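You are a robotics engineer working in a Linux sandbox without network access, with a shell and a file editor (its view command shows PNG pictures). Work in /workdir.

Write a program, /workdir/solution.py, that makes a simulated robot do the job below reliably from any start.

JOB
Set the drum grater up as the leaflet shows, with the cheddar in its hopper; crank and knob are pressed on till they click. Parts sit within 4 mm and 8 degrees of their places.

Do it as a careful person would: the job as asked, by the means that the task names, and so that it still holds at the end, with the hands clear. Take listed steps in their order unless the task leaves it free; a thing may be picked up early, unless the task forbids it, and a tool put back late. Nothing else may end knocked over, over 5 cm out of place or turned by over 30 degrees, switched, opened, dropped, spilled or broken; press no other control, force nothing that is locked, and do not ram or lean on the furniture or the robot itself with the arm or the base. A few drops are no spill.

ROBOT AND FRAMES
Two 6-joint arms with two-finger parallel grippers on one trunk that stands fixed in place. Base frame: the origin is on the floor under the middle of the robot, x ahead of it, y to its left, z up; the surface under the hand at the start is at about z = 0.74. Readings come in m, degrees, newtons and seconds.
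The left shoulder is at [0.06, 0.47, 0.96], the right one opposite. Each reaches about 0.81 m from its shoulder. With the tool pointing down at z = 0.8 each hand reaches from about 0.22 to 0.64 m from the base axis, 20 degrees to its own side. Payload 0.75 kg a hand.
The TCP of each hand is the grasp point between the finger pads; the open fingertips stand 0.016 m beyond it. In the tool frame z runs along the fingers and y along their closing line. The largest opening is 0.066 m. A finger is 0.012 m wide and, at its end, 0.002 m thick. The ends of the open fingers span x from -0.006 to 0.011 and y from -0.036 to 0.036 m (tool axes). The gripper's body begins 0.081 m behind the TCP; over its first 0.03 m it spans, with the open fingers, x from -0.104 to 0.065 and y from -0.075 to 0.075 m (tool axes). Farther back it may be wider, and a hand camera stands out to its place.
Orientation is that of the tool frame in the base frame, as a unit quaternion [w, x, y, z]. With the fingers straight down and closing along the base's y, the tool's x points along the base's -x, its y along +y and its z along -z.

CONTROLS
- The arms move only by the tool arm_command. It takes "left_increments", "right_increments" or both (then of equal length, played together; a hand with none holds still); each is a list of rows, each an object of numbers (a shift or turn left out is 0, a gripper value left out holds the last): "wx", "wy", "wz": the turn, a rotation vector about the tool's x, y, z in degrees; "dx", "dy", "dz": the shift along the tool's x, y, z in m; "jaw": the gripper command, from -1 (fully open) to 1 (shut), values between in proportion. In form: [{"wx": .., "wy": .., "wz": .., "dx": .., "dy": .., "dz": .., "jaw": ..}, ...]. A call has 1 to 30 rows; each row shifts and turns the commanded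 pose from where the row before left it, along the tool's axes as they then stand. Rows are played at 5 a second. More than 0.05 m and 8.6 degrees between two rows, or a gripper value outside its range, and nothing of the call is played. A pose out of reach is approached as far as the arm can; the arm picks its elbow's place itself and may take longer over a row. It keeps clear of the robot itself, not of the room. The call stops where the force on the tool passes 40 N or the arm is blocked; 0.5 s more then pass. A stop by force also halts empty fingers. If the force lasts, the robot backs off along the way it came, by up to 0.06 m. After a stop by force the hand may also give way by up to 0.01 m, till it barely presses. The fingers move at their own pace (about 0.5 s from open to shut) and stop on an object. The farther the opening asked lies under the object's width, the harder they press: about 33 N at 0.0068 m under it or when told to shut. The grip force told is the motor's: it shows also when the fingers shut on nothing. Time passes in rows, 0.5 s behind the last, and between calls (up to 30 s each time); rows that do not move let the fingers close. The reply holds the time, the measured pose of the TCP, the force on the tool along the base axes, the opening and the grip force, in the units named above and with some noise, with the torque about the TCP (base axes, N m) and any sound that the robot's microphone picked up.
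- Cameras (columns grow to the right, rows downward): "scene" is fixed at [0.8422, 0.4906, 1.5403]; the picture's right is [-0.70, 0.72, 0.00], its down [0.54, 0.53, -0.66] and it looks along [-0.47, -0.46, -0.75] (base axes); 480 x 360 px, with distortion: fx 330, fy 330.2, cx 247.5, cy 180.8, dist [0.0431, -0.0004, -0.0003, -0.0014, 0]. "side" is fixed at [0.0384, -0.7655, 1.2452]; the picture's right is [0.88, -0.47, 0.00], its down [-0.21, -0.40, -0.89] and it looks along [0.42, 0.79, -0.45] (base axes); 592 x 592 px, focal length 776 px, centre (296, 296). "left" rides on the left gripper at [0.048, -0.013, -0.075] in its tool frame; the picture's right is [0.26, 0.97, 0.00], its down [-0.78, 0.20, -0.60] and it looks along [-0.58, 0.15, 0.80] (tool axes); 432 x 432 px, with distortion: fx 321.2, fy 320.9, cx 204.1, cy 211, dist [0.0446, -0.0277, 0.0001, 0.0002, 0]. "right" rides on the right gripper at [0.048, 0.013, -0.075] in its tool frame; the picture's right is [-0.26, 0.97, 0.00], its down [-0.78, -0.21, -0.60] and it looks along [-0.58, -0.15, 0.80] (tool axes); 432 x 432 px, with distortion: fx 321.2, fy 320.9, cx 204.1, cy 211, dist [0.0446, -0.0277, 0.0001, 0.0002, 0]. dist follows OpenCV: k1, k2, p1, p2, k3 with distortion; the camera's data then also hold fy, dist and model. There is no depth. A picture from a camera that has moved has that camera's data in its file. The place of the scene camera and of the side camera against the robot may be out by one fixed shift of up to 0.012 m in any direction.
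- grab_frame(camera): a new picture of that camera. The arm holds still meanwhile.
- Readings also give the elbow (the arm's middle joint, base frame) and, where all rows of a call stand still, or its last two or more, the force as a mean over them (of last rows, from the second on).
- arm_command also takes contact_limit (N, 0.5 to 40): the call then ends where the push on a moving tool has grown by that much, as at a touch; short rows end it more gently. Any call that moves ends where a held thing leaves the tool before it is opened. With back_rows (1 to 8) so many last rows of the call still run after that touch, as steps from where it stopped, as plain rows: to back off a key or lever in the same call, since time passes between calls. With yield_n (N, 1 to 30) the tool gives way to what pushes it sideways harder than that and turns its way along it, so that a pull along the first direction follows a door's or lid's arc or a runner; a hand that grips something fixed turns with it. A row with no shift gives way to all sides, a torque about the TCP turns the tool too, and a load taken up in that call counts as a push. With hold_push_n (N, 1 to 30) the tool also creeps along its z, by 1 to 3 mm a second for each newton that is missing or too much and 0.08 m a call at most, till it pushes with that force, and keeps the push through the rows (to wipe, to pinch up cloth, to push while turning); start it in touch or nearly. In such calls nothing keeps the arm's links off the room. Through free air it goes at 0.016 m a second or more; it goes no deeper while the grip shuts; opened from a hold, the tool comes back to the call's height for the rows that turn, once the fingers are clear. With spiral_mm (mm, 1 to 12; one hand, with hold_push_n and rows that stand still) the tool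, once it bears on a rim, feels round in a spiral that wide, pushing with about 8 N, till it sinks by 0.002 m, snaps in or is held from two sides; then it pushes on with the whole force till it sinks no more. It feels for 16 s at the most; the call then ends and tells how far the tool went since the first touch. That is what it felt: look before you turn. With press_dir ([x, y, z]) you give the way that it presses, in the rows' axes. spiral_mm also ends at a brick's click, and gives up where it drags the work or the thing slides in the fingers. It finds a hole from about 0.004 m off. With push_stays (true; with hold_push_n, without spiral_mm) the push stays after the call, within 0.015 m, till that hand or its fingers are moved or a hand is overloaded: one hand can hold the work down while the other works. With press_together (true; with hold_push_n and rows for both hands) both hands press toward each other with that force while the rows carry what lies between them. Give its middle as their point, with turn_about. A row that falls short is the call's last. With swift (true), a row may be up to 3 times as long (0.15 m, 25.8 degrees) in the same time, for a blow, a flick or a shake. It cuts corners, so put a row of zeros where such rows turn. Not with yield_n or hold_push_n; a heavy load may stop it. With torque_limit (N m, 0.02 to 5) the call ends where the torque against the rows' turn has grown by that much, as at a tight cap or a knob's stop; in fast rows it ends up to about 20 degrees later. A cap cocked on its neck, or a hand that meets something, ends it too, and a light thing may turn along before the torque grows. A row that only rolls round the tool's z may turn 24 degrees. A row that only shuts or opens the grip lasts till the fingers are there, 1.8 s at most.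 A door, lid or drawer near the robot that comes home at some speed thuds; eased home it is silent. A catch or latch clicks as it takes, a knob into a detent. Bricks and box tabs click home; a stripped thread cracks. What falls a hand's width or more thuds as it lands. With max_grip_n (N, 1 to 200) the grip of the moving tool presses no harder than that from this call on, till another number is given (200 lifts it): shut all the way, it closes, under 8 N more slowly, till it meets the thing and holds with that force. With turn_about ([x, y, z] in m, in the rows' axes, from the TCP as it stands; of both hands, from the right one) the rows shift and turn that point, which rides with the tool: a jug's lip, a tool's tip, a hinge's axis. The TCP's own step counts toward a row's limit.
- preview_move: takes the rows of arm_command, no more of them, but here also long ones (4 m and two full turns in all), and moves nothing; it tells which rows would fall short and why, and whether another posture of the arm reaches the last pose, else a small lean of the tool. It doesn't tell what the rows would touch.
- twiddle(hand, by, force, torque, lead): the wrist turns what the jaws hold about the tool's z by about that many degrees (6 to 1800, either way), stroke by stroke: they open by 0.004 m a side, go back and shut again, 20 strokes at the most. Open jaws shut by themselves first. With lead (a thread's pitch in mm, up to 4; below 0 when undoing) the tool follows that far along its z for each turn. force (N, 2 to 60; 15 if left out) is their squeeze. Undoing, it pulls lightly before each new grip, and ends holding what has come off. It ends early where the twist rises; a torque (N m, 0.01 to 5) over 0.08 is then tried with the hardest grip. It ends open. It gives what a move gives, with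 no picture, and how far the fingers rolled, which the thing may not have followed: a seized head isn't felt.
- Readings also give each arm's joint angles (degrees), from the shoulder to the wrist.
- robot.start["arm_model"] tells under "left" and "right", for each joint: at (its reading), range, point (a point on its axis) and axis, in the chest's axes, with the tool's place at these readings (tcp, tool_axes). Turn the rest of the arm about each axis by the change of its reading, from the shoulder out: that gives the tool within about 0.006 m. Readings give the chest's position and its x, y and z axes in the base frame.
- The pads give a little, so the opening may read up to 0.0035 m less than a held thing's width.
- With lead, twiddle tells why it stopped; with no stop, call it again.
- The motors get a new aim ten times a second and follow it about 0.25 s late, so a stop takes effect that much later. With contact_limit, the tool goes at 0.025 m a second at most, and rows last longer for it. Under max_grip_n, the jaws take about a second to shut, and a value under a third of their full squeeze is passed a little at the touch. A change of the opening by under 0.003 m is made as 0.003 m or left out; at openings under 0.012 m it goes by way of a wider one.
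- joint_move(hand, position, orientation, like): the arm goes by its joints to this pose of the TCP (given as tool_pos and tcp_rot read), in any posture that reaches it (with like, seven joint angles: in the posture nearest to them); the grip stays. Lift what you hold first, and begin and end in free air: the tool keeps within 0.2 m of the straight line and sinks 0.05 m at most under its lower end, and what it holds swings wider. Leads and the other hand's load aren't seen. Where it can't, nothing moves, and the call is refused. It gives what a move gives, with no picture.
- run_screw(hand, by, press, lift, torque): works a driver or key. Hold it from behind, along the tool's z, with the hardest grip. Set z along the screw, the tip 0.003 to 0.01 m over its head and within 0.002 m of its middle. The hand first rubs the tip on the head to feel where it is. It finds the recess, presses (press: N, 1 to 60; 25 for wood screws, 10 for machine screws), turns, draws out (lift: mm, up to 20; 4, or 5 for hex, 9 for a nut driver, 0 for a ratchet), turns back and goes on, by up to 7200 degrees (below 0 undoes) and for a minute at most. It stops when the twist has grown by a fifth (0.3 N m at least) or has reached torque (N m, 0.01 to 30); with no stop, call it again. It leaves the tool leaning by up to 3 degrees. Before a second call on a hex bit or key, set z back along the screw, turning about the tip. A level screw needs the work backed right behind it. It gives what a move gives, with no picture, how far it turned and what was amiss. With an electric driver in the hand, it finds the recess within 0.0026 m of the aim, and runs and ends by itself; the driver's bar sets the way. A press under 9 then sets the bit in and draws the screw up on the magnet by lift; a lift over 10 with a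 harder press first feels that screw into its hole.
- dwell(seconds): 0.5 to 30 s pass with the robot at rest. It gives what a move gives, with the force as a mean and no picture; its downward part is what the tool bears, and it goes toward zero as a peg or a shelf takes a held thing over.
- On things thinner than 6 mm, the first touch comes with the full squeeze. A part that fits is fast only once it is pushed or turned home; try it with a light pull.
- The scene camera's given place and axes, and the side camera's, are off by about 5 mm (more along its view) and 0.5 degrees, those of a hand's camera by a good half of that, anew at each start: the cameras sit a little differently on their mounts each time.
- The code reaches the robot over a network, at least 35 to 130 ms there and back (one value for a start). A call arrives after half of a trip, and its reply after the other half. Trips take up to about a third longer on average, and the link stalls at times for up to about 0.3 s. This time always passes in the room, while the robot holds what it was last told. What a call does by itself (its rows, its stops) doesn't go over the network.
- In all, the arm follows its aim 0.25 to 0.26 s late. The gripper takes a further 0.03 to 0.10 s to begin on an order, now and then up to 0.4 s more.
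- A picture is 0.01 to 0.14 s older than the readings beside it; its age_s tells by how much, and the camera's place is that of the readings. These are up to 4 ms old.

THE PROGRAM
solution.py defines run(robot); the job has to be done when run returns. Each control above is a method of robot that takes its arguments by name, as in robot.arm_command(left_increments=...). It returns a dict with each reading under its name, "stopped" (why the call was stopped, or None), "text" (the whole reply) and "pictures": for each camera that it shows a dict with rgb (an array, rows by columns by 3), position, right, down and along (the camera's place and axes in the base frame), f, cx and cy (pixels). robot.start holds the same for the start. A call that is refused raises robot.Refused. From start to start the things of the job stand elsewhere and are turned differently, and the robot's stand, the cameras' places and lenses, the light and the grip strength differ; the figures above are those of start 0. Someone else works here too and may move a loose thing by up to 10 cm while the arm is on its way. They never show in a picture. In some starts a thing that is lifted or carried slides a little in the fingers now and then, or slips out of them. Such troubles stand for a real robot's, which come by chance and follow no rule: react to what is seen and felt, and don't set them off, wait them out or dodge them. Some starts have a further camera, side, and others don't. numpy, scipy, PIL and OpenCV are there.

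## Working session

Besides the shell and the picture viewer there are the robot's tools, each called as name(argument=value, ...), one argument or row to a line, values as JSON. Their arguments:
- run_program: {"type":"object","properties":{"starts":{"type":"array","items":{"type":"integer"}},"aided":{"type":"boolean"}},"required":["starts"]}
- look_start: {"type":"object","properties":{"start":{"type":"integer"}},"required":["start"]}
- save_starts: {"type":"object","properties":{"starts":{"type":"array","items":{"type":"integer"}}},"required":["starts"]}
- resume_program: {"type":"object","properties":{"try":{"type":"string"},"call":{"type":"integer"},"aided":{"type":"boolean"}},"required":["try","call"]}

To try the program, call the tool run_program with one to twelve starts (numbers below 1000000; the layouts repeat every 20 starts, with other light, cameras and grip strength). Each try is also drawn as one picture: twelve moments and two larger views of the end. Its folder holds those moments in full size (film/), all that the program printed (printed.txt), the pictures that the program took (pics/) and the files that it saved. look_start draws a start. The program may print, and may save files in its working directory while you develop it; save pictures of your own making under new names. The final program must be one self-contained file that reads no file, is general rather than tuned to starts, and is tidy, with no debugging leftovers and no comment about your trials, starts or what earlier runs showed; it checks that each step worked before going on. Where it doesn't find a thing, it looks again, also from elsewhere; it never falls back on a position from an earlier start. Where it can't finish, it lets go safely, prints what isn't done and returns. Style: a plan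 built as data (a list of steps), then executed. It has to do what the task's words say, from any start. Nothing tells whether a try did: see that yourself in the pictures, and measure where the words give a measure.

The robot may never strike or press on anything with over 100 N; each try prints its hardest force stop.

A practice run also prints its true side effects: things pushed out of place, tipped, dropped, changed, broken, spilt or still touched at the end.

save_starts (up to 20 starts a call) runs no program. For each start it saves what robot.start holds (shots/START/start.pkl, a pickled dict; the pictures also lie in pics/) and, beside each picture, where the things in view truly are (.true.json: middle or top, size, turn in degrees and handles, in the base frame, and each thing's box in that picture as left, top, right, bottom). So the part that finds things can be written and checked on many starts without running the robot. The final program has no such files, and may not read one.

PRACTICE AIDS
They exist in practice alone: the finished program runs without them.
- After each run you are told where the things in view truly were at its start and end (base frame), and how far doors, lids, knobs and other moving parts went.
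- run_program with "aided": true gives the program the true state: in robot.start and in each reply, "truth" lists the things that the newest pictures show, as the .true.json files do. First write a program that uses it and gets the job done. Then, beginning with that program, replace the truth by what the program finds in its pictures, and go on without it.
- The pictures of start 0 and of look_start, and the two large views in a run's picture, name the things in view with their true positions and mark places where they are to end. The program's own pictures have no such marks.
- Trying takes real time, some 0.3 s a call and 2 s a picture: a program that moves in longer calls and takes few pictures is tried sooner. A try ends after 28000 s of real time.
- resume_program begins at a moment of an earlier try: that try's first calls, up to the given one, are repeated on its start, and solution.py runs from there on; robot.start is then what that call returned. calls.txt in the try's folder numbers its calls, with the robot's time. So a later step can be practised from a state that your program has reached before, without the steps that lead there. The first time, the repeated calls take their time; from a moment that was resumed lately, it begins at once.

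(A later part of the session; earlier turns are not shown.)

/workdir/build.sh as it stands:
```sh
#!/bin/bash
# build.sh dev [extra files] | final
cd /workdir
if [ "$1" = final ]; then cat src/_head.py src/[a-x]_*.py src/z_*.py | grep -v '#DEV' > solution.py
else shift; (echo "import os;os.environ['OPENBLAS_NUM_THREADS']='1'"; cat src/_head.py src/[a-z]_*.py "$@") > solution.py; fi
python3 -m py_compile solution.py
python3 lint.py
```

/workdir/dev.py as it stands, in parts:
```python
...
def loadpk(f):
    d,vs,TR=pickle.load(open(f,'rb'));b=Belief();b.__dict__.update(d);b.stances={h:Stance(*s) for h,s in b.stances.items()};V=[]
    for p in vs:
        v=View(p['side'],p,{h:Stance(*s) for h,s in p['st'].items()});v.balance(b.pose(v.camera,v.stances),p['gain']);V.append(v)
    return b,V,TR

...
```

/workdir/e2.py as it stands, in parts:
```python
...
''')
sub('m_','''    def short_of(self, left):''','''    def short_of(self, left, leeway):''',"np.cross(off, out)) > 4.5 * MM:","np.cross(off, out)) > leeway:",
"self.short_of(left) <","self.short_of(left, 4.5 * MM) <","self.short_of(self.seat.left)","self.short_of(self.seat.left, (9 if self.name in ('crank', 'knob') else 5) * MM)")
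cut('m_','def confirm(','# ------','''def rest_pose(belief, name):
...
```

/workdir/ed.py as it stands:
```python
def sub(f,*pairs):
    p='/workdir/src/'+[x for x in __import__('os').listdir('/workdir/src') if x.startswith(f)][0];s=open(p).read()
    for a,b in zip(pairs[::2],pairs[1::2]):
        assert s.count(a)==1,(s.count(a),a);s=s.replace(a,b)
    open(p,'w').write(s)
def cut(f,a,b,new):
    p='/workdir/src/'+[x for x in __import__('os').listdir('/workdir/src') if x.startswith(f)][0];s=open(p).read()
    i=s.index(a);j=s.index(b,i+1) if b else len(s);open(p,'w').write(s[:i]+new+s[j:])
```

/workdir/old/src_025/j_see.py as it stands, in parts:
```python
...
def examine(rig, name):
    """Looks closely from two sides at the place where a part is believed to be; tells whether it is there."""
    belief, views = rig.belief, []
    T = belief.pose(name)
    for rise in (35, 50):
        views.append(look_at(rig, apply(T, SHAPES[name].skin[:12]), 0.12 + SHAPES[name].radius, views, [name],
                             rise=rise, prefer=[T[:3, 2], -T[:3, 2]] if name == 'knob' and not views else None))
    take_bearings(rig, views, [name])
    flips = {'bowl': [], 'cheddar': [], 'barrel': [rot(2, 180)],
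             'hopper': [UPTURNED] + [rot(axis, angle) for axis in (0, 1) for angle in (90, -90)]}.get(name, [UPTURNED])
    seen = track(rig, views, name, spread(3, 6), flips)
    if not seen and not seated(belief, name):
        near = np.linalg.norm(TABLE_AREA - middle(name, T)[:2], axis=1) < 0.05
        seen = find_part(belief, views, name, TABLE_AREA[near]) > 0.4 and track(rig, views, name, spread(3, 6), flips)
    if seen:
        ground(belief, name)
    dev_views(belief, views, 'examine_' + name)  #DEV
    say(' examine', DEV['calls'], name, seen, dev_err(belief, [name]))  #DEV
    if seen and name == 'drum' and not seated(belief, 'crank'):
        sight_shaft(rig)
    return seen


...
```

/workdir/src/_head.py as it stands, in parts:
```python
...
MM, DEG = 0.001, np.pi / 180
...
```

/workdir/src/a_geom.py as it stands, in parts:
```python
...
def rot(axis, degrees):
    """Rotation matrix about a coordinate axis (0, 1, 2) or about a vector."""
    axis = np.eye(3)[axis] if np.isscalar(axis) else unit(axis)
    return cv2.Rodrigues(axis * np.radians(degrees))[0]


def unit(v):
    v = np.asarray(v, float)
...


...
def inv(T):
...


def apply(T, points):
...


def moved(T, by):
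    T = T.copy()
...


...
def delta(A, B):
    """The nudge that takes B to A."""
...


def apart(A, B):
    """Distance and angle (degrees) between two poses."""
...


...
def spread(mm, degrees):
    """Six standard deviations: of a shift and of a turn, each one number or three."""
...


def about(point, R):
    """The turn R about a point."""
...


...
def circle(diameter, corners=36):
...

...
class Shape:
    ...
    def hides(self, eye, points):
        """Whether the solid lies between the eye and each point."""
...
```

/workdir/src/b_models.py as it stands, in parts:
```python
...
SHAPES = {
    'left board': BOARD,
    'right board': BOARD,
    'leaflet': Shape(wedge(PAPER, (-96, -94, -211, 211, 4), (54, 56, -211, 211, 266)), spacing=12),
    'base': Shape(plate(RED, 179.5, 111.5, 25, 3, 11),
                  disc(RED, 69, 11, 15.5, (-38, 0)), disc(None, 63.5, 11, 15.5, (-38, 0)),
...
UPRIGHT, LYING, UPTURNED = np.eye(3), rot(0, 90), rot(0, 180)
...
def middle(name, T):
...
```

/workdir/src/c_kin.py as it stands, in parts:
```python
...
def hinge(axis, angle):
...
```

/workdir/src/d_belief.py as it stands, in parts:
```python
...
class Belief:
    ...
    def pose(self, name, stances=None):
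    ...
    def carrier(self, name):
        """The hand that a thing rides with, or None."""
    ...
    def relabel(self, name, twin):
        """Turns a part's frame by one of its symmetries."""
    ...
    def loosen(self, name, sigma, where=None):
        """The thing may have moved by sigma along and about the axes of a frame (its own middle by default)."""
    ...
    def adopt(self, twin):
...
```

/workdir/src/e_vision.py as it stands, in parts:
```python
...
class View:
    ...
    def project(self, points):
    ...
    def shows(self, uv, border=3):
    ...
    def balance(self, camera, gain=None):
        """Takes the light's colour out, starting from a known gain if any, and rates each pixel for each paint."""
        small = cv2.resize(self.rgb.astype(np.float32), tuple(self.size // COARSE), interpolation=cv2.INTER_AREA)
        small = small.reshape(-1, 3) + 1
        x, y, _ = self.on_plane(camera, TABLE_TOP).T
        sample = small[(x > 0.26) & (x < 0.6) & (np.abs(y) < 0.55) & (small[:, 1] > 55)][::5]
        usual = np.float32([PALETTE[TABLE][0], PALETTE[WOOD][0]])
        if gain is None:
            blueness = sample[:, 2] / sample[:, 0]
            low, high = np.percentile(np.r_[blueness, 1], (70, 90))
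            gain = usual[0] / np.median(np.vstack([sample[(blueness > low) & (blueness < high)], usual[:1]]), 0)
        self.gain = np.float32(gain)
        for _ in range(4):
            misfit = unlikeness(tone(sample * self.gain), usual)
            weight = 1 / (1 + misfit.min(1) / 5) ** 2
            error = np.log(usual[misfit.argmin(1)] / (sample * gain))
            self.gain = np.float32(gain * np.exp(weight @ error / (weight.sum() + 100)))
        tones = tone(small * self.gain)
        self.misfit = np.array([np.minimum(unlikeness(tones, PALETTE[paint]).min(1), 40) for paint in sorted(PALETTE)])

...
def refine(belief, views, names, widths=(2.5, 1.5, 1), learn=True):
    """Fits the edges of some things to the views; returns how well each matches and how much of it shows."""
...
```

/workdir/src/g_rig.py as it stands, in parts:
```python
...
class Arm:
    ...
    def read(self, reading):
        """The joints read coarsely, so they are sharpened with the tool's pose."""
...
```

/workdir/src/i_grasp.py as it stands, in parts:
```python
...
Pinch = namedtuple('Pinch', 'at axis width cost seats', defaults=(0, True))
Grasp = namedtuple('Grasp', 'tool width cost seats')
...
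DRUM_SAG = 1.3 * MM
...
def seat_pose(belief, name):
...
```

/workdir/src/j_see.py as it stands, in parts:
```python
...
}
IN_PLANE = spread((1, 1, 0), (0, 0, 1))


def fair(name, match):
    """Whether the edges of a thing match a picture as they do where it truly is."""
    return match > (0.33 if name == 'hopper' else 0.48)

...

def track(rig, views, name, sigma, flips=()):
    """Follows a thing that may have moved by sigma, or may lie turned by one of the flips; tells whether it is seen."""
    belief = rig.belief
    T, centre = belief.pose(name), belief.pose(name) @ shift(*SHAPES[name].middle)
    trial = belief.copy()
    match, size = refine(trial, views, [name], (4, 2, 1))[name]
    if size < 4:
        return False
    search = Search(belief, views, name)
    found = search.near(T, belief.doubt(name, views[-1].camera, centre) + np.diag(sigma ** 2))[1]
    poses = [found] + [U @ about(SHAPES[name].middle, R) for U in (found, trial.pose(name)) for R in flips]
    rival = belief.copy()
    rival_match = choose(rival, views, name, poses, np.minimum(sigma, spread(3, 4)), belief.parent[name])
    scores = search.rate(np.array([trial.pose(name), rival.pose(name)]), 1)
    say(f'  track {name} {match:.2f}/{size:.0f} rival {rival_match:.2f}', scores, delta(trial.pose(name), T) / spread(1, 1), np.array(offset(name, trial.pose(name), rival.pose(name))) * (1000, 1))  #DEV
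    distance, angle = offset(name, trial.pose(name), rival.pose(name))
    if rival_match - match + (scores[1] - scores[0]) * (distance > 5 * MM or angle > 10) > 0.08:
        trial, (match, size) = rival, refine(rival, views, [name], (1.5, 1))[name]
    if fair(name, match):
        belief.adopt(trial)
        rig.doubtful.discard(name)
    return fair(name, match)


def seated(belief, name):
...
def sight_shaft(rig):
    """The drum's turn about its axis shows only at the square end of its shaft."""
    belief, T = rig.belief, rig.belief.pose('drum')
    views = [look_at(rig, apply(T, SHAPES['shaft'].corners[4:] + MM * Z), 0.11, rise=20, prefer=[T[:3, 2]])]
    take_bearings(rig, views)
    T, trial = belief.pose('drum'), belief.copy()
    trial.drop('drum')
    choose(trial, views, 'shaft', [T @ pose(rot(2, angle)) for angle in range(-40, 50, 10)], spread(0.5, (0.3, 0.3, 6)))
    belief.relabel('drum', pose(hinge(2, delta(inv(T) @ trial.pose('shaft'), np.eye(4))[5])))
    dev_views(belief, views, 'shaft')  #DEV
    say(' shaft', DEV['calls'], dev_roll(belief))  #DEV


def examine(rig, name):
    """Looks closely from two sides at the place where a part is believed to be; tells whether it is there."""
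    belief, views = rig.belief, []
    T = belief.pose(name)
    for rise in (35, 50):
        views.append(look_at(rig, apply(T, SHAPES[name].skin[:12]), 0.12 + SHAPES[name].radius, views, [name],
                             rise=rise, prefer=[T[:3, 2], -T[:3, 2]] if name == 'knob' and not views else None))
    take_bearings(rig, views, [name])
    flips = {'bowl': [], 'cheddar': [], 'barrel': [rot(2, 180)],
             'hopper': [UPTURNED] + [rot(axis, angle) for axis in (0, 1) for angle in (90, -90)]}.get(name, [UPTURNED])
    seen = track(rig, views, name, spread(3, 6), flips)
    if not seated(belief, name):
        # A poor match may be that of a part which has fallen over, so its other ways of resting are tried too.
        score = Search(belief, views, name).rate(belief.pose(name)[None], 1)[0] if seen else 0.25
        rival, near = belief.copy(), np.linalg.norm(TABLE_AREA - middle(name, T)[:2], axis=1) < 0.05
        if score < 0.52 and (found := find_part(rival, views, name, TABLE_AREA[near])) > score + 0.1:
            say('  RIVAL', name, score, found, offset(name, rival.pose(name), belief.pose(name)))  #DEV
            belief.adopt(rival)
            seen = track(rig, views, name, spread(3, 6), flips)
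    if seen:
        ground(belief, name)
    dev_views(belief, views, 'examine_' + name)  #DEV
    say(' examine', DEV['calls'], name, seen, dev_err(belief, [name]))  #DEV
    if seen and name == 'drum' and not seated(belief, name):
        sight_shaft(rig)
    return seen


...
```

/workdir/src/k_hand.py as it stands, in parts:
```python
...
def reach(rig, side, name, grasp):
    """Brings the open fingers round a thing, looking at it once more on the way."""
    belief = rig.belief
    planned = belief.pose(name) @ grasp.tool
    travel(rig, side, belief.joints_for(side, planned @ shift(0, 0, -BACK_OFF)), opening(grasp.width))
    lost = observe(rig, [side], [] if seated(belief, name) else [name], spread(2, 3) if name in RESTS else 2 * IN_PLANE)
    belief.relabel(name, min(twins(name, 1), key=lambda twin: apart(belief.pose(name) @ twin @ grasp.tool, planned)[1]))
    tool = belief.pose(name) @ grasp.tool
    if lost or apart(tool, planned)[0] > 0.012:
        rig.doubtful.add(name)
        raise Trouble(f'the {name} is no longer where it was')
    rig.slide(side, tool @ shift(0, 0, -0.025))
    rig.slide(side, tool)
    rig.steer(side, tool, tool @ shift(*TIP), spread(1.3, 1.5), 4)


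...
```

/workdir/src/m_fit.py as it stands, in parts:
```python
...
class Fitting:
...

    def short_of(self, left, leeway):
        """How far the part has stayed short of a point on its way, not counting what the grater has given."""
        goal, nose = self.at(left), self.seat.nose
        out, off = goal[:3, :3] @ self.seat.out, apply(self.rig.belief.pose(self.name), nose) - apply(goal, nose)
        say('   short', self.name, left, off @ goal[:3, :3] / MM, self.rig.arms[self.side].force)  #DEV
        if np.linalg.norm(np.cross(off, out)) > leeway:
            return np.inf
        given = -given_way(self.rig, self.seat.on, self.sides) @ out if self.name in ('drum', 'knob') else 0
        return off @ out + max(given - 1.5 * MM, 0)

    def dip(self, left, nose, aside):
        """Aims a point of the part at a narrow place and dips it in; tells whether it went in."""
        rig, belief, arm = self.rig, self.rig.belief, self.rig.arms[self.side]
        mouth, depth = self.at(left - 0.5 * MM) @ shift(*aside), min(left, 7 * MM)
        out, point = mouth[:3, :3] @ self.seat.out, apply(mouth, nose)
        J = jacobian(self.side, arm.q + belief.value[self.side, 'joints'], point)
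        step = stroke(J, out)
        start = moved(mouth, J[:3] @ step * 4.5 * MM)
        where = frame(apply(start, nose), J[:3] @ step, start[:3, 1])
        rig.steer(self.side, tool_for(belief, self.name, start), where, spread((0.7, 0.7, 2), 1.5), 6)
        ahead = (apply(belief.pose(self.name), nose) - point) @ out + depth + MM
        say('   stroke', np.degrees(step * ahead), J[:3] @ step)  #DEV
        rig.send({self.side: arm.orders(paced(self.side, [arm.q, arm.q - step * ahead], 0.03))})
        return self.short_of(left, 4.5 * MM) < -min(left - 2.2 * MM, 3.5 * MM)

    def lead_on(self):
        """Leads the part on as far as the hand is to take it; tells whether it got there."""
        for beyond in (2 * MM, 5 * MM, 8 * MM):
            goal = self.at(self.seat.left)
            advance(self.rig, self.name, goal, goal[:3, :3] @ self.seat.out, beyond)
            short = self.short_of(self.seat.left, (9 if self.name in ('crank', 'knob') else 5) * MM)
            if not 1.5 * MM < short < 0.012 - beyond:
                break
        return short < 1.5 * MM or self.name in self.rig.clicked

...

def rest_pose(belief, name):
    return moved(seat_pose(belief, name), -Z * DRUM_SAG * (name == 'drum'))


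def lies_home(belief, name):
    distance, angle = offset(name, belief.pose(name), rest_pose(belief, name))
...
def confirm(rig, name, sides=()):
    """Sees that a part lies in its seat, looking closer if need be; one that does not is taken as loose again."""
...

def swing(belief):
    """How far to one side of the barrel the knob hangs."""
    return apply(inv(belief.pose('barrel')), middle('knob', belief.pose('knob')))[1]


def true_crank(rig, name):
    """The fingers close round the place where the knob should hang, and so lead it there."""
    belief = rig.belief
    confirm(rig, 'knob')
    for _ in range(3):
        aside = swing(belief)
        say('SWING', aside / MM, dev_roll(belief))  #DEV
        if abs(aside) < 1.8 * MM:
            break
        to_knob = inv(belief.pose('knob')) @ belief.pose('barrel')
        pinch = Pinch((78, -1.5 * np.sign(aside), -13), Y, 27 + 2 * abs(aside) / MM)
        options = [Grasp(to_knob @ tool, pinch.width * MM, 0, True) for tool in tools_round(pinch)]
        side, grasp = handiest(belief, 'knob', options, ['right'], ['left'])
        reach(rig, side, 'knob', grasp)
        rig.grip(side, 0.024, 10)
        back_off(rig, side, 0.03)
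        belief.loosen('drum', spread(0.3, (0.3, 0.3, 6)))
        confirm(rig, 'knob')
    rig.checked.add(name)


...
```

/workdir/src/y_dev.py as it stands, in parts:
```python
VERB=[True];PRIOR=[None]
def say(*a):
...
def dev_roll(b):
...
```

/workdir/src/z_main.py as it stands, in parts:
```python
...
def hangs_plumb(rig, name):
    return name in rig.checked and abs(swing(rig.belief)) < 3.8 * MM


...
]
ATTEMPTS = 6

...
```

```bash
cd /workdir && cat > t33.py <<'EOF'
from dev import *
import glob
VERB[0]=0
for d in sorted(glob.glob('runs/02[789]_*')):
    s=''
    for f in sorted(glob.glob(d+'/*obs_crank.pk')):
        b,V,TR=loadpk(f)
        if len(V)<2: continue
        DEV['truth']=TR
        s+=f" {os.path.basename(f)[:3]}{'h' if b.carrier('crank') else 'S'}{tuple(map(float,dev_roll(b)))}"
    print(d[5:],s)
EOF
python3 t33.py; cat src/g_rig.py
```

```text
027_start1  277h(-0.5, 1.0) 280h(-0.3, 1.0) 288h(0.1, 1.0) 297S(1.3, 1.0)
027_start13  229h(-0.2, 1.0) 232h(-0.2, 1.0) 240h(-0.1, 1.0) 251S(-0.2, 0.0)
027_start19  223h(-0.2, 11.0) 226h(-0.3, 11.0) 234h(-0.1, 11.0) 240h(-0.1, 9.0) 248h(-0.0, 8.0) 253h(-0.1, 7.0) 262h(-0.1, 5.0) 267h(-0.2, 4.0) 281S(-0.8, 1.0)
027_start2  266h(0.1, 4.0) 269h(0.2, 4.0) 277h(0.2, 4.0) 287S(-3.4, 4.0)
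027_start5  256h(-0.2, 0.0) 259h(-0.1, 0.0) 267h(-0.1, 0.0) 277S(-0.3, 1.0)
027_start7  257h(0.0, 1.0) 260h(0.0, 1.0) 268h(-0.0, 1.0) 278S(-0.9, 1.0)
028_start10  249h(0.1, 3.0) 252h(0.0, 3.0) 259h(0.1, 3.0) 273S(-1.7, 1.0)
028_start11  324h(-1.1, 2.0) 327h(-0.8, 2.0) 335h(-0.3, 2.0) 344S(1.4, 3.0)
028_start12  259h(-0.2, 1.0) 262h(-0.3, 1.0) 271h(-0.2, 1.0) 279S(-1.8, 1.0)
028_start14  206h(0.1, 3.0) 209h(0.0, 3.0) 217h(0.1, 3.0) 226S(-3.0, 3.0)
028_start6 
028_start8  241h(0.1, 3.0) 244h(0.2, 3.0) 251h(0.2, 3.0) 261S(-3.7, 3.0)
029_start16  268h(-0.0, 1.0) 271h(-0.1, 1.0) 279h(-0.0, 1.0) 289S(-1.1, 1.0)
029_start17  221h(-0.1, 3.0) 224h(-0.1, 3.0) 232h(0.0, 3.0) 246S(-4.3, 4.0)
029_start18  229h(-0.1, 3.0) 232h(-0.2, 3.0) 240h(-0.1, 3.0) 249S(2.0, 3.0)
029_start4  286h(-0.2, 1.0) 289h(-0.2, 1.0) 297h(-0.2, 1.0) 306S(-0.0, 1.0)
029_start6  197h(-0.2, 3.0) 200h(-0.2, 3.0) 209h(-0.1, 3.0) 218S(2.5, 4.0)
029_start9  241h(-0.4, 13.0) 244h(-0.4, 13.0) 251h(-0.3, 13.0) 266S(-0.3, 8.0) 342h(-0.3, 8.0) 345h(-0.3, 8.0) 353h(-0.2, 8.0) 359h(-0.2, 8.0) 370S(-0.2, 8.0)
# ---------------------------------------------------------------- moving

OPEN = 0.066
STIFFNESS = np.array([200, 350, 300, 100, 150, 50])
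STICTION = np.radians([0.25, 0.22, 0.05, 0.1, 0, 0.05])
SCATTER = np.radians([0.11, 0.17, 0.2, 0.17, 0.17, 0.2])
JOINT_SETS = np.array(list(product((False, True), repeat=6))[1:])


def lead(side, q, heading):
    """How far the command has to run ahead of joints that head one way, against weight and friction."""
    tool, axes, origins = linkage(side, q)
    weight = -np.cross(axes, origins[3] + 0.1 * tool[:3, 2] - origins)[:, 2]
    friction = np.array([0.16, 0.32 + 1.66 * abs(weight[1]), 0.46, 0.16, 0.28, 0.19])
    return np.radians(heading * friction - weight * np.array([0, 2.4, 1.8, 4, 2, 0]))


class Arm:
    """One arm's latest readings, and the joint angles that it was last told."""

    def __init__(self, side, reading):
        self.side, self.gain, self.anchor = side, None, np.full(6, 9.0)
        self.read(reading)
        self.forget()

    def forget(self, sagged=0.5):
        """The robot has set the command itself; it is learnt anew from where the joints come to rest."""
        self.told, self.lessons = self.q + sagged * lead(self.side, self.q, 0), np.zeros(6)

    def read(self, reading):
        """The joints read coarsely, so they are sharpened with the tool's pose."""
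        q = np.radians(reading[self.side + '_joint angles'])[[0, 1, 3, 4, 5, 6]]
        tool = pose(Rotation.from_quat(np.roll(reading[self.side + '_tcp_rot'], -1)).as_matrix(),
                    reading[self.side + '_tool_pos'])
        sigma = spread(0.2, 0.08)
        J = jacobian(self.side, q, tool[:3, 3]) / sigma[:, None]
        miss = delta(tool, forward(self.side, q)) / sigma
        self.q = q + np.linalg.solve(J.T @ J + np.eye(6) / (0.04 * DEG) ** 2, J.T @ miss)
        self.gap, self.force = reading[self.side + '_finger_gap'], np.array(reading[self.side + '_wrist_force'])

    def is_home(self):
        return np.abs(self.q - HOME).max() < 0.1

    def orders(self, path):
        """The commands that make the joints follow a path and wait at its end."""
        heading, orders = np.zeros(6), []
        for before, q in zip([self.q, *path], path):
            heading = np.clip(heading + (q - before) / (0.1 * DEG), -1, 1)
            orders.append(q + lead(self.side, q, heading) + (len(path) == 1) * heading * STICTION)
        return orders + orders[-1:] * 2

    def rows(self, orders):
        rows = []
        for q in orders:
            q = np.clip(q, LIMITS[:, 0] - 5 * DEG, LIMITS[:, 1] + 5 * DEG)
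            count = int(max(np.array(apart(forward(self.side, self.told), forward(self.side, q))) / (0.045, 8))) + 1
            poses = [forward(self.side, between) for between in np.linspace(self.told, q, count + 1)]
            for A, B in zip(poses, poses[1:]):
                step = delta(inv(A) @ B, np.eye(4)) / spread(1000, 1)
                rows.append(dict(zip(('dx', 'dy', 'dz', 'wx', 'wy', 'wz'), step.tolist())))
            self.told = q
        return rows


def paced(side, waypoints, speed):
    """One posture for each row along straight lines in the joints, easing in and out."""
    fine = np.vstack([np.linspace(a, b, 12) for a, b in zip(waypoints, waypoints[1:])])
    tools = [forward(side, q) for q in fine]
    steps = [max(*(np.array(apart(A, B)) / (speed / 5, 40 * speed)), np.abs(a - b).max() / (50 * speed * DEG))
             for A, B, a, b in zip(tools, tools[1:], fine, fine[1:])]
    along = np.r_[0, np.cumsum(steps)]
    count = int(along[-1]) + (3 if along[-1] > 1 else 1)
    pace = np.minimum(1, 0.4 * np.minimum(np.arange(count) + 1, count - np.arange(count)))
    return list(np.transpose([np.interp(pace.cumsum() / pace.sum() * along[-1], along, column) for column in fine.T]))


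def stroke(J, out):
    """The joints' step for each metre along a line. Every joint that moves adds scatter, so the way may slant a little."""
    def outcome(joints):
        step, weights = np.zeros(6), np.repeat((2 * MM, 0.2 * MM), 3)
        step[joints] = np.linalg.lstsq(weights[:, None] * J[:, joints], weights * np.r_[out, 0, 0, 0], rcond=None)[0]
        step /= max(out @ J[:3] @ step, 1e-9)
        scatter = (J[:3] - np.outer(J[:3] @ step, out @ J[:3])) * joints * SCATTER
        return np.sum(scatter ** 2) + np.sum((weights * (J @ step - np.r_[out, 0, 0, 0])) ** 2), step

    return min(map(outcome, JOINT_SETS), key=lambda pair: pair[0])[1]


class Rig:
    """The robot, with what is believed of it and of the things before it."""

    def __init__(self, robot):
        self.robot, self.belief, self.arms = robot, Belief(), {side: Arm(side, robot.start) for side in SIDES}
        self.plays, self.grasps, self.misfits, self.doubtful = 0, {}, set(), set()
        self.pressing, self.clicked, self.checked = None, set(), set()
        self.note_stances()

    def note_stances(self):
        belief = self.belief
        for side, arm in self.arms.items():
            if np.abs(arm.q - arm.anchor).max() > 3 * DEG:
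                self.plays, arm.anchor = self.plays + 1, arm.q
                belief.add(('play', self.plays), np.eye(4), spread(0.4, 0.12))
                belief.stances[side] = Stance(arm.q, arm.gap, ('play', self.plays))
            belief.stances[side] = Stance(arm.q, arm.gap, belief.stances[side].play)
        for name in set(belief.names) - {stance.play for stance in belief.stances.values()}:
            if name[0] == 'play' and name[1] < self.plays - 14:
                belief.drop(name)

    def send(self, orders, gaps=None, rest=0, **options):
        """Plays each arm's commands and some rows of rest; raises Trouble where the robot stops."""
        rows = {side: self.arms[side].rows(qs) for side, qs in orders.items()}
        count = max(map(len, rows.values())) + rest
        for part in rows.values():
            part += [dict(dx=0.0) for _ in range(count - len(part))]
        for side, gap in (gaps or {}).items():
            rows[side][0]['jaw'] = float(np.clip(1 - 2 * gap / OPEN, -1, 1))
        for first in range(0, count, 30):
            increments = {side + '_increments': part[first:first + 30] for side, part in rows.items()}
            reply = self.robot.arm_command(**increments, **options)
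            if re.search('heard:.*(snap|click)', reply['text']):
                self.clicked.add(self.pressing)
            for arm in self.arms.values():
                arm.read(reply)
            self.note_stances()
            dev_sent(self, orders, first + 30 >= count, reply, options)  #DEV
            if reply['stopped'] or 'out of reach' in reply['text']:
                for side, arm in self.arms.items():
                    arm.forget(0.5 if side in orders else 1)
                raise Trouble(f'the arm stopped: {reply["stopped"] or "out of reach"}')

    def follow(self, side, waypoints, speed=0.16, gap=None):
        """Goes through free air, ends with slack joints, and learns from how far they missed."""
        arm, goal = self.arms[side], waypoints[-1]
        moving = np.abs(goal - arm.q) > 0.1 * DEG
        orders = arm.orders(paced(side, [arm.q, *waypoints], speed)) + [goal + lead(side, goal, 0)]
        self.send({side: orders}, None if gap is None else {side: gap})
        dev_log('follow', side, len(orders), goal, arm.q, moving, orders[-2] - orders[-1])  #DEV
        if apart(forward(side, goal), forward(side, arm.q))[0] > (0.015 if arm.lessons[1:3].all() else 0.03):
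            self.relax(side)
            arm.forget(1)
            raise Trouble('the arm is held up')
        arm.lessons += moving
        arm.told = arm.told + moving * (arm.q - goal) / np.clip(arm.lessons, 1, 4)

    def relax(self, *sides):
        """Takes all push out of the arms."""
        slack = {side: self.arms[side].q + lead(side, self.arms[side].q, 0) for side in sides}
        self.send({side: np.linspace(self.arms[side].told, q, 4)[1:] for side, q in slack.items()})

    def send_home(self, side):
        """Takes an idle arm out of the other's way; tells whether it went."""
        arm = self.arms[side]
        for berth in (0.025, 0.012) * (not self.belief.load(side) and not arm.is_home()):
            if path := Room(self.belief, side).route(arm.q, HOME, arm.gap, berth):
                self.follow(side, path)
                return True
        return False

    def crowded(self, side, q, berth):
        """Whether a posture brings an arm too near the other."""
        return Room(self.belief, side, (*self.belief.things, 'table', 'stand')).margin_at(q, OPEN) < berth

    def line(self, side, goal):
        """Joint waypoints along which the tool goes straight to a goal; the other arm makes room for them."""
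        here = self.belief.pose(side)
        play = inv(here) @ self.belief.tool_at(side, self.arms[side].q)
        path = self.belief.joints_for(side, np.array([nudged(here, delta(goal, here) * k / 4) @ play for k in (1, 2, 3, 4)]))
        if np.isnan(path).any():
            raise Trouble('the way is out of reach')
        if self.crowded(side, path[-1], 0.012):
            say('CROWDED', DEV['calls'])  #DEV
            self.send_home(OTHER[side])
        return list(path)

    def slide(self, side, goal, speed=0.06, gap=None):
        self.follow(side, self.line(side, goal), speed, gap)

    def steer(self, side, goal, where, sigma, tries=5):
        """Corrects the tool till it lies at the goal, to within sigma in the axes of a frame that rides with it."""
        arm, weigh = self.arms[side], adjoint(pose(where[:3, :3].T)) / sigma[:, None]
        for _ in range(tries):
            here = self.belief.pose(side) @ inv(goal) @ where
            miss, J = weigh @ delta(where, here), weigh @ jacobian(side, arm.q, here[:3, 3])
            say('   steer', miss * sigma / spread(1, 1))  #DEV
            if np.abs(miss).max() < 1:
                break

            def outcome(joints):
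                """Joints stick and slip, so each one that is moved adds its scatter."""
                step = np.zeros(6)
                step[joints] = np.linalg.lstsq(J[:, joints], miss, rcond=None)[0]
                return np.sum((miss - J @ step) ** 2) + np.sum((J * joints * SCATTER) ** 2), step

            self.follow(side, [arm.q + min(map(outcome, JOINT_SETS), key=lambda pair: pair[0])[1]])

    def grip(self, side, gap, force=200):
        self.send({side: []}, {side: gap}, rest=3, max_grip_n=force)

    def look(self, side):
        view = View(side, self.robot.grab_frame(camera=side)['pictures'][side], self.belief.stances)
        view.balance(self.belief.pose(view.camera), self.arms[side].gain)
        return view
```

```bash
cd /workdir && cat > t33.py <<'EOF'
from dev import *
import glob
VERB[0]=0
for d in sorted(glob.glob('runs/02[789]_*')):
    s=''
    for f in sorted(glob.glob(d+'/*_drum.pk')+glob.glob(d+'/*_shaft.pk'))[:14]:
        b,V,TR=loadpk(f)
        DEV['truth']=TR
        if 'drum' not in b or 'examine' in f: continue
        r=dev_roll(b)
        s+=f" {os.path.basename(f)[4:5]}{'h' if b.carrier('drum') else ''}{r[0]:.0f}/{r[1]:.0f}"
    print(d[5:],s)
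EOF
python3 t33.py; ls runs/029_start9 runs/027_start19 | grep -e shaft.pk -e drum.pk | tr '\n' ' '; cat src/d_belief.py | sed -n 1,142p | grep -n "def " ; grep -n "def choose" -A22 src/f_find.py
```

```text
027_start1  s1/0 o1/0 oh1/0 oh0/0 oh0/0 oh1/0 oh-1/2 o-1/1
027_start13  s4/0 o4/0 oh3/1 oh0/2 oh0/1 oh0/1 o-0/1
027_start19  s2/0 o2/0 oh14/0 oh-0/12 oh0/13 oh0/12 o0/11
027_start2  s2/0 o2/0 oh1/1 oh0/1 oh0/3 oh0/2 o0/4
027_start5  s-0/0 o-0/0 oh-0/0 oh-0/0 oh-0/1 oh1/0 oh0/1 oh-0/2 oh-0/0 o-0/0
027_start7  s2/0 o2/0 oh1/0 oh0/0 oh0/2 oh0/1 o0/1
028_start10  s4/0 o4/0 oh3/0 oh0/3 oh0/3 oh-0/4 o0/3
028_start11  s0/0 o0/0 oh-0/0 oh0/1 oh-0/0 oh-0/0 oh-1/0 o-1/2
028_start12  s1/0 o1/0 oh0/1 oh0/2 oh0/0 oh0/2 o-0/1
028_start14  s2/0 o2/0 oh2/0 oh0/2 oh0/0 oh0/3 o-0/3
028_start6  s-3/0 o-3/0 oh-4/0 oh0/3 oh-0/2 oh0/0 oh-0/0 oh-1/0 oh-1/0 oh-2/2 oh-2/1 oh-3/1 oh-1/0
028_start8  s3/0 o3/0 oh3/1 oh0/2 oh0/2 oh0/3 o0/3
029_start16  s2/0 o2/0 oh2/0 oh-0/3 oh0/2 oh0/2 oh-0/2 oh0/2 oh0/2 o0/1
029_start17  s3/0 o3/0 oh2/0 oh0/2 oh-0/2 oh0/3 o-0/3
029_start18  s-3/0 o-3/0 oh-3/0 oh-0/2 oh0/2 oh0/3 o-0/3
029_start4  s0/0 o0/0 oh0/0 oh0/0 oh-0/0 oh0/0 oh-1/0 o-0/1
029_start6  s-1/0 o-1/0 oh-1/1 oh0/1 oh-0/0 oh0/0 o-0/3
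029_start9  s1/0 o1/0 oh-0/1 oh12/0 oh0/14 oh0/13 oh0/12 o0/13
135_examine_drum.pk 137_shaft.pk 139_obs_drum.pk 145_obs_drum.pk 149_obs_drum.pk 152_obs_drum.pk 158_obs_drum.pk 169_obs_drum.pk 148_examine_drum.pk 150_shaft.pk 153_obs_drum.pk 158_obs_drum.pk 162_obs_drum.pk 167_obs_drum.pk 170_obs_drum.pk 177_obs_drum.pk 188_obs_drum.pk 13:    def __init__(self):
22:    def __contains__(self, name):
26:    def things(self):
29:    def over_table(self, points, margin=0.0):
32:    def span(self, name):
36:    def add(self, name, value, sigma, parent=None):
43:    def drop(self, name):
49:    def locate(self, name, stances=None):
69:    def pose(self, name, stances=None):
72:    def tool_at(self, side, q):
76:    def joints_for(self, side, T):
80:    def lineage(self, name):
84:    def carrier(self, name):
88:    def load(self, side):
92:    def relabel(self, name, twin):
98:    def hang(self, name, parent):
106:    def loosen(self, name, sigma, where=None):
111:    def tie(self, name, goal, where, sigma, against=None):
119:    def doubt(self, name, against, where, stances=None):
124:    def sharpen(self, information):
128:    def correct(self, step):
133:    def copy(self):
139:    def adopt(self, twin):
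105:def choose(belief, views, name, poses, sigma, parent=None, bonuses=None):
106-    """Fits a thing from each of some poses and takes the one that matches best; returns that match."""
107-    trials = []
108-    for T in poses:
109-        trial = belief.copy()
110-        trial.cov *= 1e-4
111-        trial.add(name, inv(trial.pose(parent)) @ T, np.zeros(6), parent)
112-        trial.loosen(name, sigma)
113-        trials.append((refine(trial, views, [name], (2, 1))[name][0], trial.value[name]))
114-    match, value = trials[np.argmax(np.array([t[0] for t in trials]) + (0 if bonuses is None else bonuses))]
115-    belief.add(name, value, np.zeros(6), parent)
116-    belief.loosen(name, sigma)
117-    if len(poses) > 1: say('  choose', name, np.array([t[0] for t in trials]))  #DEV
118-    return match
119-
120-
121-class Search:
122-    """Rates many poses of one thing at a time against some views, by edges and colours."""
123-
124-    def __init__(self, belief, views, name):
125-        self.belief, self.name, self.shape, self.scenes = belief, name, SHAPES[name], []
126-        for view in views:
127-            depth, paint = view.render(belief, [name])
```

```bash
cd /workdir && grep -h "short knob 0.004" runs/02[4-9]_*/log.txt | sed 's/ *short knob 0.004//' | awk -F']' '{printf "%s] ", $1}'; echo; grep -c "short knob 0.004" runs/02[4-9]_*/log.txt | grep -v ':[01]$'; sed -n 86,142p src/d_belief.py; sed -n 1,100p src/a_geom.py | grep -n "^def " -A1 | grep -v '^--' | cut -c1-130
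```

```text
 [ 0.85  0.17 -2.93]  [-0.04 -0.9  -1.11]  [-1.22  0.96 -0.9 ]  [ 0.51 -0.11 -1.9 ]  [-0.48 -0.44 -1.32]  [-0.67 -0.56 -1.28]  [-0.09  0.09 -1.28]  [-0.3  -0.36 -1.9 ]  [ 0.62 -0.41 -2.3 ]  [-0.53  0.92 -1.57]  [-0.21 -0.11 -1.67]  [ 0.13 -0.02 -1.36]  [-1.36  1.44 -0.43]  [ 0.92 -0.63 -0.87]  [ 0.6   0.21 -0.59] 
        return next((side for side in SIDES if side in self.lineage(name)), None)

    def load(self, side):
        """The thing that a hand holds, or None."""
        return next((name for name in self.things if self.parent[name] == side), None)

    def relabel(self, name, twin):
        """Turns a part's frame by one of its symmetries."""
        change = np.eye(len(self.cov))
        change[self.span(name), self.span(name)] = adjoint(inv(twin))
        self.value[name], self.cov = self.value[name] @ twin, change @ self.cov @ change.T

    def hang(self, name, parent):
        """Hangs a thing on another parent where it is, with all that is known of it."""
        (T, A), (U, B) = self.locate(name), self.locate(parent)
        change = np.eye(len(self.cov))
        change[self.span(name)] = adjoint(inv(T)) @ (A - B)
        self.cov = change @ self.cov @ change.T
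        self.parent[name], self.value[name] = parent, inv(U) @ T

    def loosen(self, name, sigma, where=None):
        """The thing may have moved by sigma along and about the axes of a frame (its own middle by default)."""
        A = adjoint(shift(*SHAPES[name].middle) if where is None else inv(self.pose(name)) @ where)
        self.cov[self.span(name), self.span(name)] += A @ np.diag(sigma ** 2) @ A.T

    def tie(self, name, goal, where, sigma, against=None):
        """The thing is known to lie at the goal, to within sigma along and about the axes of a frame."""
        (T, A), (_, B) = self.locate(name), self.locate(against)
        rows = adjoint(inv(where)) @ (A - B) / sigma[:, None]
        miss = delta(inv(where) @ goal @ inv(T) @ where, np.eye(4)) / sigma
        self.sharpen(rows.T @ rows)
        self.correct(self.cov @ rows.T @ miss)

    def doubt(self, name, against, where, stances=None):
        """The covariance of one pose against another, in the axes of a frame."""
        A = adjoint(inv(where)) @ (self.locate(name, stances)[1] - self.locate(against, stances)[1])
        return A @ self.cov @ A.T

    def sharpen(self, information):
        cov = np.linalg.solve(np.eye(len(self.cov)) + self.cov @ information, self.cov)
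        self.cov = (cov + cov.T) / 2

    def correct(self, step):
        for name, d in zip(self.names, step.reshape(-1, 6)):
            value = self.value[name]
            self.value[name] = value + d if value.ndim == 1 else value @ nudged(np.eye(4), d)

    def copy(self):
        twin = Belief()
        twin.names, twin.parent, twin.value = list(self.names), dict(self.parent), dict(self.value)
        twin.cov, twin.stances, twin.table = self.cov.copy(), dict(self.stances), self.table
        return twin

    def adopt(self, twin):
        self.names, self.parent, self.value, self.cov = twin.names, twin.parent, twin.value, twin.cov


4:def rot(axis, degrees):
5-    """Rotation matrix about a coordinate axis (0, 1, 2) or about a vector."""
10:def unit(v):
11-    v = np.asarray(v, float)
15:def pose(R=None, p=(0, 0, 0)):
16-    T = np.eye(4)
23:def shift(x, y, z):
24-    return pose(None, (x, y, z))
27:def inv(T):
28-    return pose(T[:3, :3].T, -T[:3, :3].T @ T[:3, 3])
31:def apply(T, points):
32-    return np.asarray(points) @ T[:3, :3].T + T[:3, 3]
35:def moved(T, by):
36-    T = T.copy()
41:def rotvec(R):
42-    v = 0.5 * np.array([R[2, 1] - R[1, 2], R[0, 2] - R[2, 0], R[1, 0] - R[0, 1]])
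49:def nudged(T, d):
50-    """T shifted by d[:3] and turned about its own origin by d[3:], both in the outer frame."""
54:def delta(A, B):
55-    """The nudge that takes B to A."""
59:def apart(A, B):
60-    """Distance and angle (degrees) between two poses."""
65:def skew(v):
66-    return np.array([[0, -v[2], v[1]], [v[2], 0, -v[0]], [-v[1], v[0], 0]])
69:def adjoint(T):
70-    """Carries a twist (shift, turn) from the frame T into the outer frame."""
77:def spread(mm, degrees):
78-    """Six standard deviations: of a shift and of a turn, each one number or three."""
82:def about(point, R):
83-    """The turn R about a point."""
87:def frame(p, z, y=None):
88-    """A frame at p with the given z axis, its y as near to the given one as can be."""
94:def stacked(R, p):
95-    T = np.tile(np.eye(4), (len(R), 1, 1))
100:def sphere(n):
```

```bash
cd /workdir && cat > e.py <<'EOF'
from ed import *
sub('a_', '''def stacked(R, p):''', '''def rolled_like(T, U):
    """T turned about its own z so as to be nearest to U."""
    R = T[:3, :3].T @ U[:3, :3]
    return T @ pose(hinge(2, np.arctan2(R[1, 0] - R[0, 1], R[0, 0] + R[1, 1])))


def stacked(R, p):''')
sub('j_', '''def track(rig, views, name, sigma, flips=()):''', '''def knob_reversed(belief, views):
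    """Whether the end of the knob that shows best has a hole where none is believed to be, or the other way round."""
    ends = [(0.4, False)]
    for view in views:
        solids = view.solids(belief)
        T = solids.pop('knob')[1]
        eye = inv(T)[:3, 3]
        closed = eye[2] > 0
        face = np.c_[np.vstack([circle(size * MM, 12) for size in (16, 7, 3.5)]), np.full(36, 0.033 * closed)]
        uv = view.project(apply(T, face)).astype(np.float32)
        hidden = any(shape.hides(inv(U)[:3, 3], apply(inv(U) @ T, face[12:])).any() for shape, U in solids.values())
        if view.shows(uv).all() and not hidden:
            red = cv2.remap(cv2.blur(np.float32(view.rgb[..., 0]) + 10, (3, 3)), uv[None], None, cv2.INTER_LINEAR)[0]
            holed = np.percentile(np.abs(np.log(red[12:] / np.median(red[:12]))), 75) > 0.2
            ends.append((unit(eye - face.mean(0))[2] * np.sign(eye[2]), holed == closed))
    return max(ends)[1]


def track(rig, views, name, sigma, flips=()):''',
'''    poses = [found] + [U @''', '''    found = rolled_like(found, T) if SHAPES[name].lathed else found
    poses = [found] + [U @''',
'''    if fair(name, match):
        belief.adopt(trial)
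        rig.doubtful.discard(name)
''', '''    if name == 'knob' and fair(name, match) and not seated(belief, name) and knob_reversed(trial, views):
        say('REVERSED')  #DEV
        trial.relabel(name, about(SHAPES[name].middle, UPTURNED))
        trial.loosen(name, spread(1.5, 2))
        match = refine(trial, views, [name], (4, 2, 1))[name][0]
    if fair(name, match):
        belief.adopt(trial)
        rig.doubtful.discard(name)
''',
'''    belief.relabel('drum', pose(hinge(2, delta(inv(T) @ trial.pose('shaft'), np.eye(4))[5])))
''', '''    turn = inv(T) @ rolled_like(T, trial.pose('shaft'))
    say(' shaft turn', delta(turn, np.eye(4))[5] / DEG)  #DEV
    if apart(turn, np.eye(4))[1] > 5.5:
        belief.relabel('drum', turn)
''',
'''    """The drum's turn about its axis shows only at the square end of its shaft."""''',
'''    """The drum's turn about its axis shows only at the square end of its shaft, and only to within some degrees."""''',
'''    if seen and name == 'drum' and not seated(belief, name):''', '''    if seen and name == 'drum' and not seated(belief, 'crank'):''',
)
sub('k_', '''    if lost or apart(tool, planned)[0] > 0.012:''', '''    if lost or np.any(np.array(apart(tool, planned)) > (0.012, 20)):''')
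sub('m_', '''def rest_pose(belief, name):
    return moved(seat_pose(belief, name), -Z * DRUM_SAG * (name == 'drum'))
''', '''def rest_pose(belief, name):
    """How a part lies in its seat: the drum sags in its bearings and is free to turn."""
    home = seat_pose(belief, name)
    return moved(rolled_like(home, belief.pose(name)), -Z * DRUM_SAG) if name == 'drum' else home
''',
'''    def short_of(self, left, leeway):''', '''    def short_of(self, left):''',
'''> leeway:''', '''> 4.5 * MM:''',
'''self.short_of(left, 4.5 * MM) <''', '''self.short_of(left) <''',
'''self.short_of(self.seat.left, (9 if self.name in ('crank', 'knob') else 5) * MM)''', '''self.short_of(self.seat.left)''',
'''    for _ in range(3):
        aside = swing(belief)''', '''    for _ in range(4):
        aside = swing(belief) / MM''',
'''say('SWING', aside / MM,''', '''say('SWING', aside,''',
'''abs(aside) < 1.8 * MM:''', '''abs(aside) < 1.8:''',
'''        pinch = Pinch((78, -1.5 * np.sign(aside), -13), Y, 27 + 2 * abs(aside) / MM)
''', '''        way = np.clip(aside + 1.5 * np.sign(aside), -10, 10)
        pinch = Pinch((78, aside - way, 49 - np.sqrt(62 ** 2 - min(aside ** 2, 60 ** 2))), Y, 24 + 2 * abs(way))
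''')
EOF
python3 e.py; grep -n "def hinge" -A5 src/*.py | head -12
python3 - <<'EOF'
import re,glob,numpy as np,collections
R=collections.defaultdict(list)
for f in glob.glob('/workdir/runs/02[4-9]_*/log.txt'):
    for m in re.finditer(r'short (\w+) (\S+) \[([^\]]*)\]',open(f).read()):
        v=np.array(m[3].split(),float);R[m[1],m[2]].append(np.hypot(*v[:2]))
for k,v in R.items(): print(k,len(v),np.sort(v)[-5:].round(1))
EOF
```

```text
src/c_kin.py:15:def hinge(axis, angle):
src/c_kin.py-16-    c, s = np.cos(angle), np.sin(angle)
src/c_kin.py-17-    return np.array([[c, -s, 0], [s, c, 0], [0, 0, 1]] if axis == 2 else [[c, 0, s], [0, 1, 0], [-s, 0, c]])
src/c_kin.py-18-
src/c_kin.py-19-
src/c_kin.py-20-def linkage(side, q):
('bowl', '0.004') 18 [1.3 1.3 1.4 1.6 1.7]
('bowl', '0') 18 [1.1 1.3 1.4 1.5 1.6]
('post', '0.022') 21 [0.8 0.8 0.9 1.4 1.8]
('post', '0') 18 [0.6 0.7 0.8 1.1 1.3]
('barrel', '0.016') 19 [2.  2.  2.1 2.1 2.7]
('barrel', '0') 18 [1.5 1.6 1.6 1.7 2.3]
('drum', '0.068') 21 [1.3 1.3 1.7 2.  2.1]
('drum', '0.021') 27 [7.  7.2 7.8 8.1 8.6]
('drum', '0') 17 [1.1 1.3 1.4 1.4 1.5]
('crank', '0.013') 24 [2.8 3.1 3.4 3.6 4.9]
('crank', '0.003') 15 [5.5 5.5 6.4 7.1 8.4]
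('knob', '0.02') 22 [3.8 3.9 4.1 4.5 4.6]
('knob', '0.004') 15 [0.9 1.1 1.1 1.6 2. ]
('hopper', '0.01') 13 [0.9 0.9 1.  1.2 2.2]
('hopper', '0') 15 [1.3 1.4 1.6 2.3 2.4]
('cheddar', '0.06') 13 [0.9 1.1 1.4 1.5 1.8]
('cheddar', '0.038') 14 [1.3 1.6 1.6 1.6 1.9]
('pusher', '0.018') 13 [1.1 1.1 1.1 1.4 1.6]
('pusher', '0.005') 13 [1.  1.1 1.4 1.6 2.2]
('crank', '0.002') 10 [2.1 5.7 5.9 6.3 6.9]
```

```bash
cd /workdir && cat > e.py <<'EOF'
from ed import *
sub('a_', '''pose(hinge(2, np.arctan2(R[1, 0] - R[0, 1], R[0, 0] + R[1, 1])))''', '''pose(rot(2, np.arctan2(R[1, 0] - R[0, 1], R[0, 0] + R[1, 1]) / DEG))''')
sub('j_', '''    flips = {'bowl': [], 'cheddar': [], 'barrel': [rot(2, 180)],
             'hopper': [UPTURNED] + [rot(axis, angle) for axis in (0, 1) for angle in (90, -90)]}.get(name, [UPTURNED])
''', '''    flips = [] if name in rig.clicked else LOOKALIKES.get(name, [UPTURNED])
''',
'''IN_PLANE = spread((1, 1, 0), (0, 0, 1))
''', '''IN_PLANE = spread((1, 1, 0), (0, 0, 1))

# The turns after which a part looks much the same; the other parts may be mistaken end for end.
LOOKALIKES = {'bowl': [], 'cheddar': [], 'barrel': [rot(2, 180)],
              'hopper': [UPTURNED] + [rot(axis, angle) for axis in (0, 1) for angle in (90, -90)]}
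''')
cut('m_', 'def swing(belief):', '        options = [Grasp(to_knob @ tool', '''def knob_spot(belief):
    """Where the knob's middle is in the barrel's frame; its y tells how far the crank is swung aside."""
    return apply(inv(belief.pose('barrel')), middle('knob', belief.pose('knob')))


def true_crank(rig, name):
    """The fingers close round the place where the knob should hang, and so lead it there."""
    belief = rig.belief
    confirm(rig, 'knob')
    for _ in range(4):
        x, aside, z = knob_spot(belief) / MM
        say('SWING', aside, dev_roll(belief))  #DEV
        if abs(aside) < 1.8:
            break
        to_knob = inv(belief.pose('knob')) @ belief.pose('barrel')
        way = np.clip(aside + 1.5 * np.sign(aside), -10, 10)
        pinch = Pinch((x + 6.5, aside - way, z), Y, 24 + 2 * abs(way))
''')
sub('z_', 'abs(swing(rig.belief))', 'abs(knob_spot(rig.belief)[1])', 'ATTEMPTS = 6', 'ATTEMPTS = 8')
EOF
python3 e.py; grep -n "def true_crank" -A24 src/m_fit.py; cat > t34.py <<'EOF'
from dev import *
import glob
VERB[0]=0
for d in sorted(glob.glob('runs/02[4-9]_*')):
    s=''
    for f in sorted(glob.glob(d+'/*knob.pk')):
        b,V,TR=loadpk(f)
        if 'knob' not in b or b.parent['knob']=='crank': continue
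        s+='R' if knob_reversed(b,V) else '.'
    if s: print(d[5:],s,end='; ')
EOF
python3 t34.py; ./build.sh dev
```

```text
267:def true_crank(rig, name):
268-    """The fingers close round the place where the knob should hang, and so lead it there."""
269-    belief = rig.belief
270-    confirm(rig, 'knob')
271-    for _ in range(4):
272-        x, aside, z = knob_spot(belief) / MM
273-        say('SWING', aside, dev_roll(belief))  #DEV
274-        if abs(aside) < 1.8:
275-            break
276-        to_knob = inv(belief.pose('knob')) @ belief.pose('barrel')
277-        way = np.clip(aside + 1.5 * np.sign(aside), -10, 10)
278-        pinch = Pinch((x + 6.5, aside - way, z), Y, 24 + 2 * abs(way))
279-        options = [Grasp(to_knob @ tool, pinch.width * MM, 0, True) for tool in tools_round(pinch)]
280-        side, grasp = handiest(belief, 'knob', options, ['right'], ['left'])
281-        reach(rig, side, 'knob', grasp)
282-        rig.grip(side, 0.024, 10)
283-        back_off(rig, side, 0.03)
284-        belief.loosen('drum', spread(0.3, (0.3, 0.3, 6)))
285-        confirm(rig, 'knob')
286-    rig.checked.add(name)
287-
288-
289-def look_over(rig, subject):
290-    """Sees that what was fitted first has stayed in place."""
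291-    for name in ('bowl', 'barrel', 'knob'):
024_start0 .....; 024_start3 .....; 025_start13 .....; 025_start19 .....; 025_start2 .....; 027_start1 .....; 027_start13 .....; 027_start19 .....; 027_start2 .....; 027_start5 .....; 027_start7 .....; 028_start10 .....; 028_start11 .....; 028_start12 .....; 028_start14 .....; 028_start8 .....; 029_start16 .....; 029_start17 .....; 029_start18 .....; 029_start4 RRRRRRRRRRRRRRRRRRRRR; 029_start6 .....; 
```

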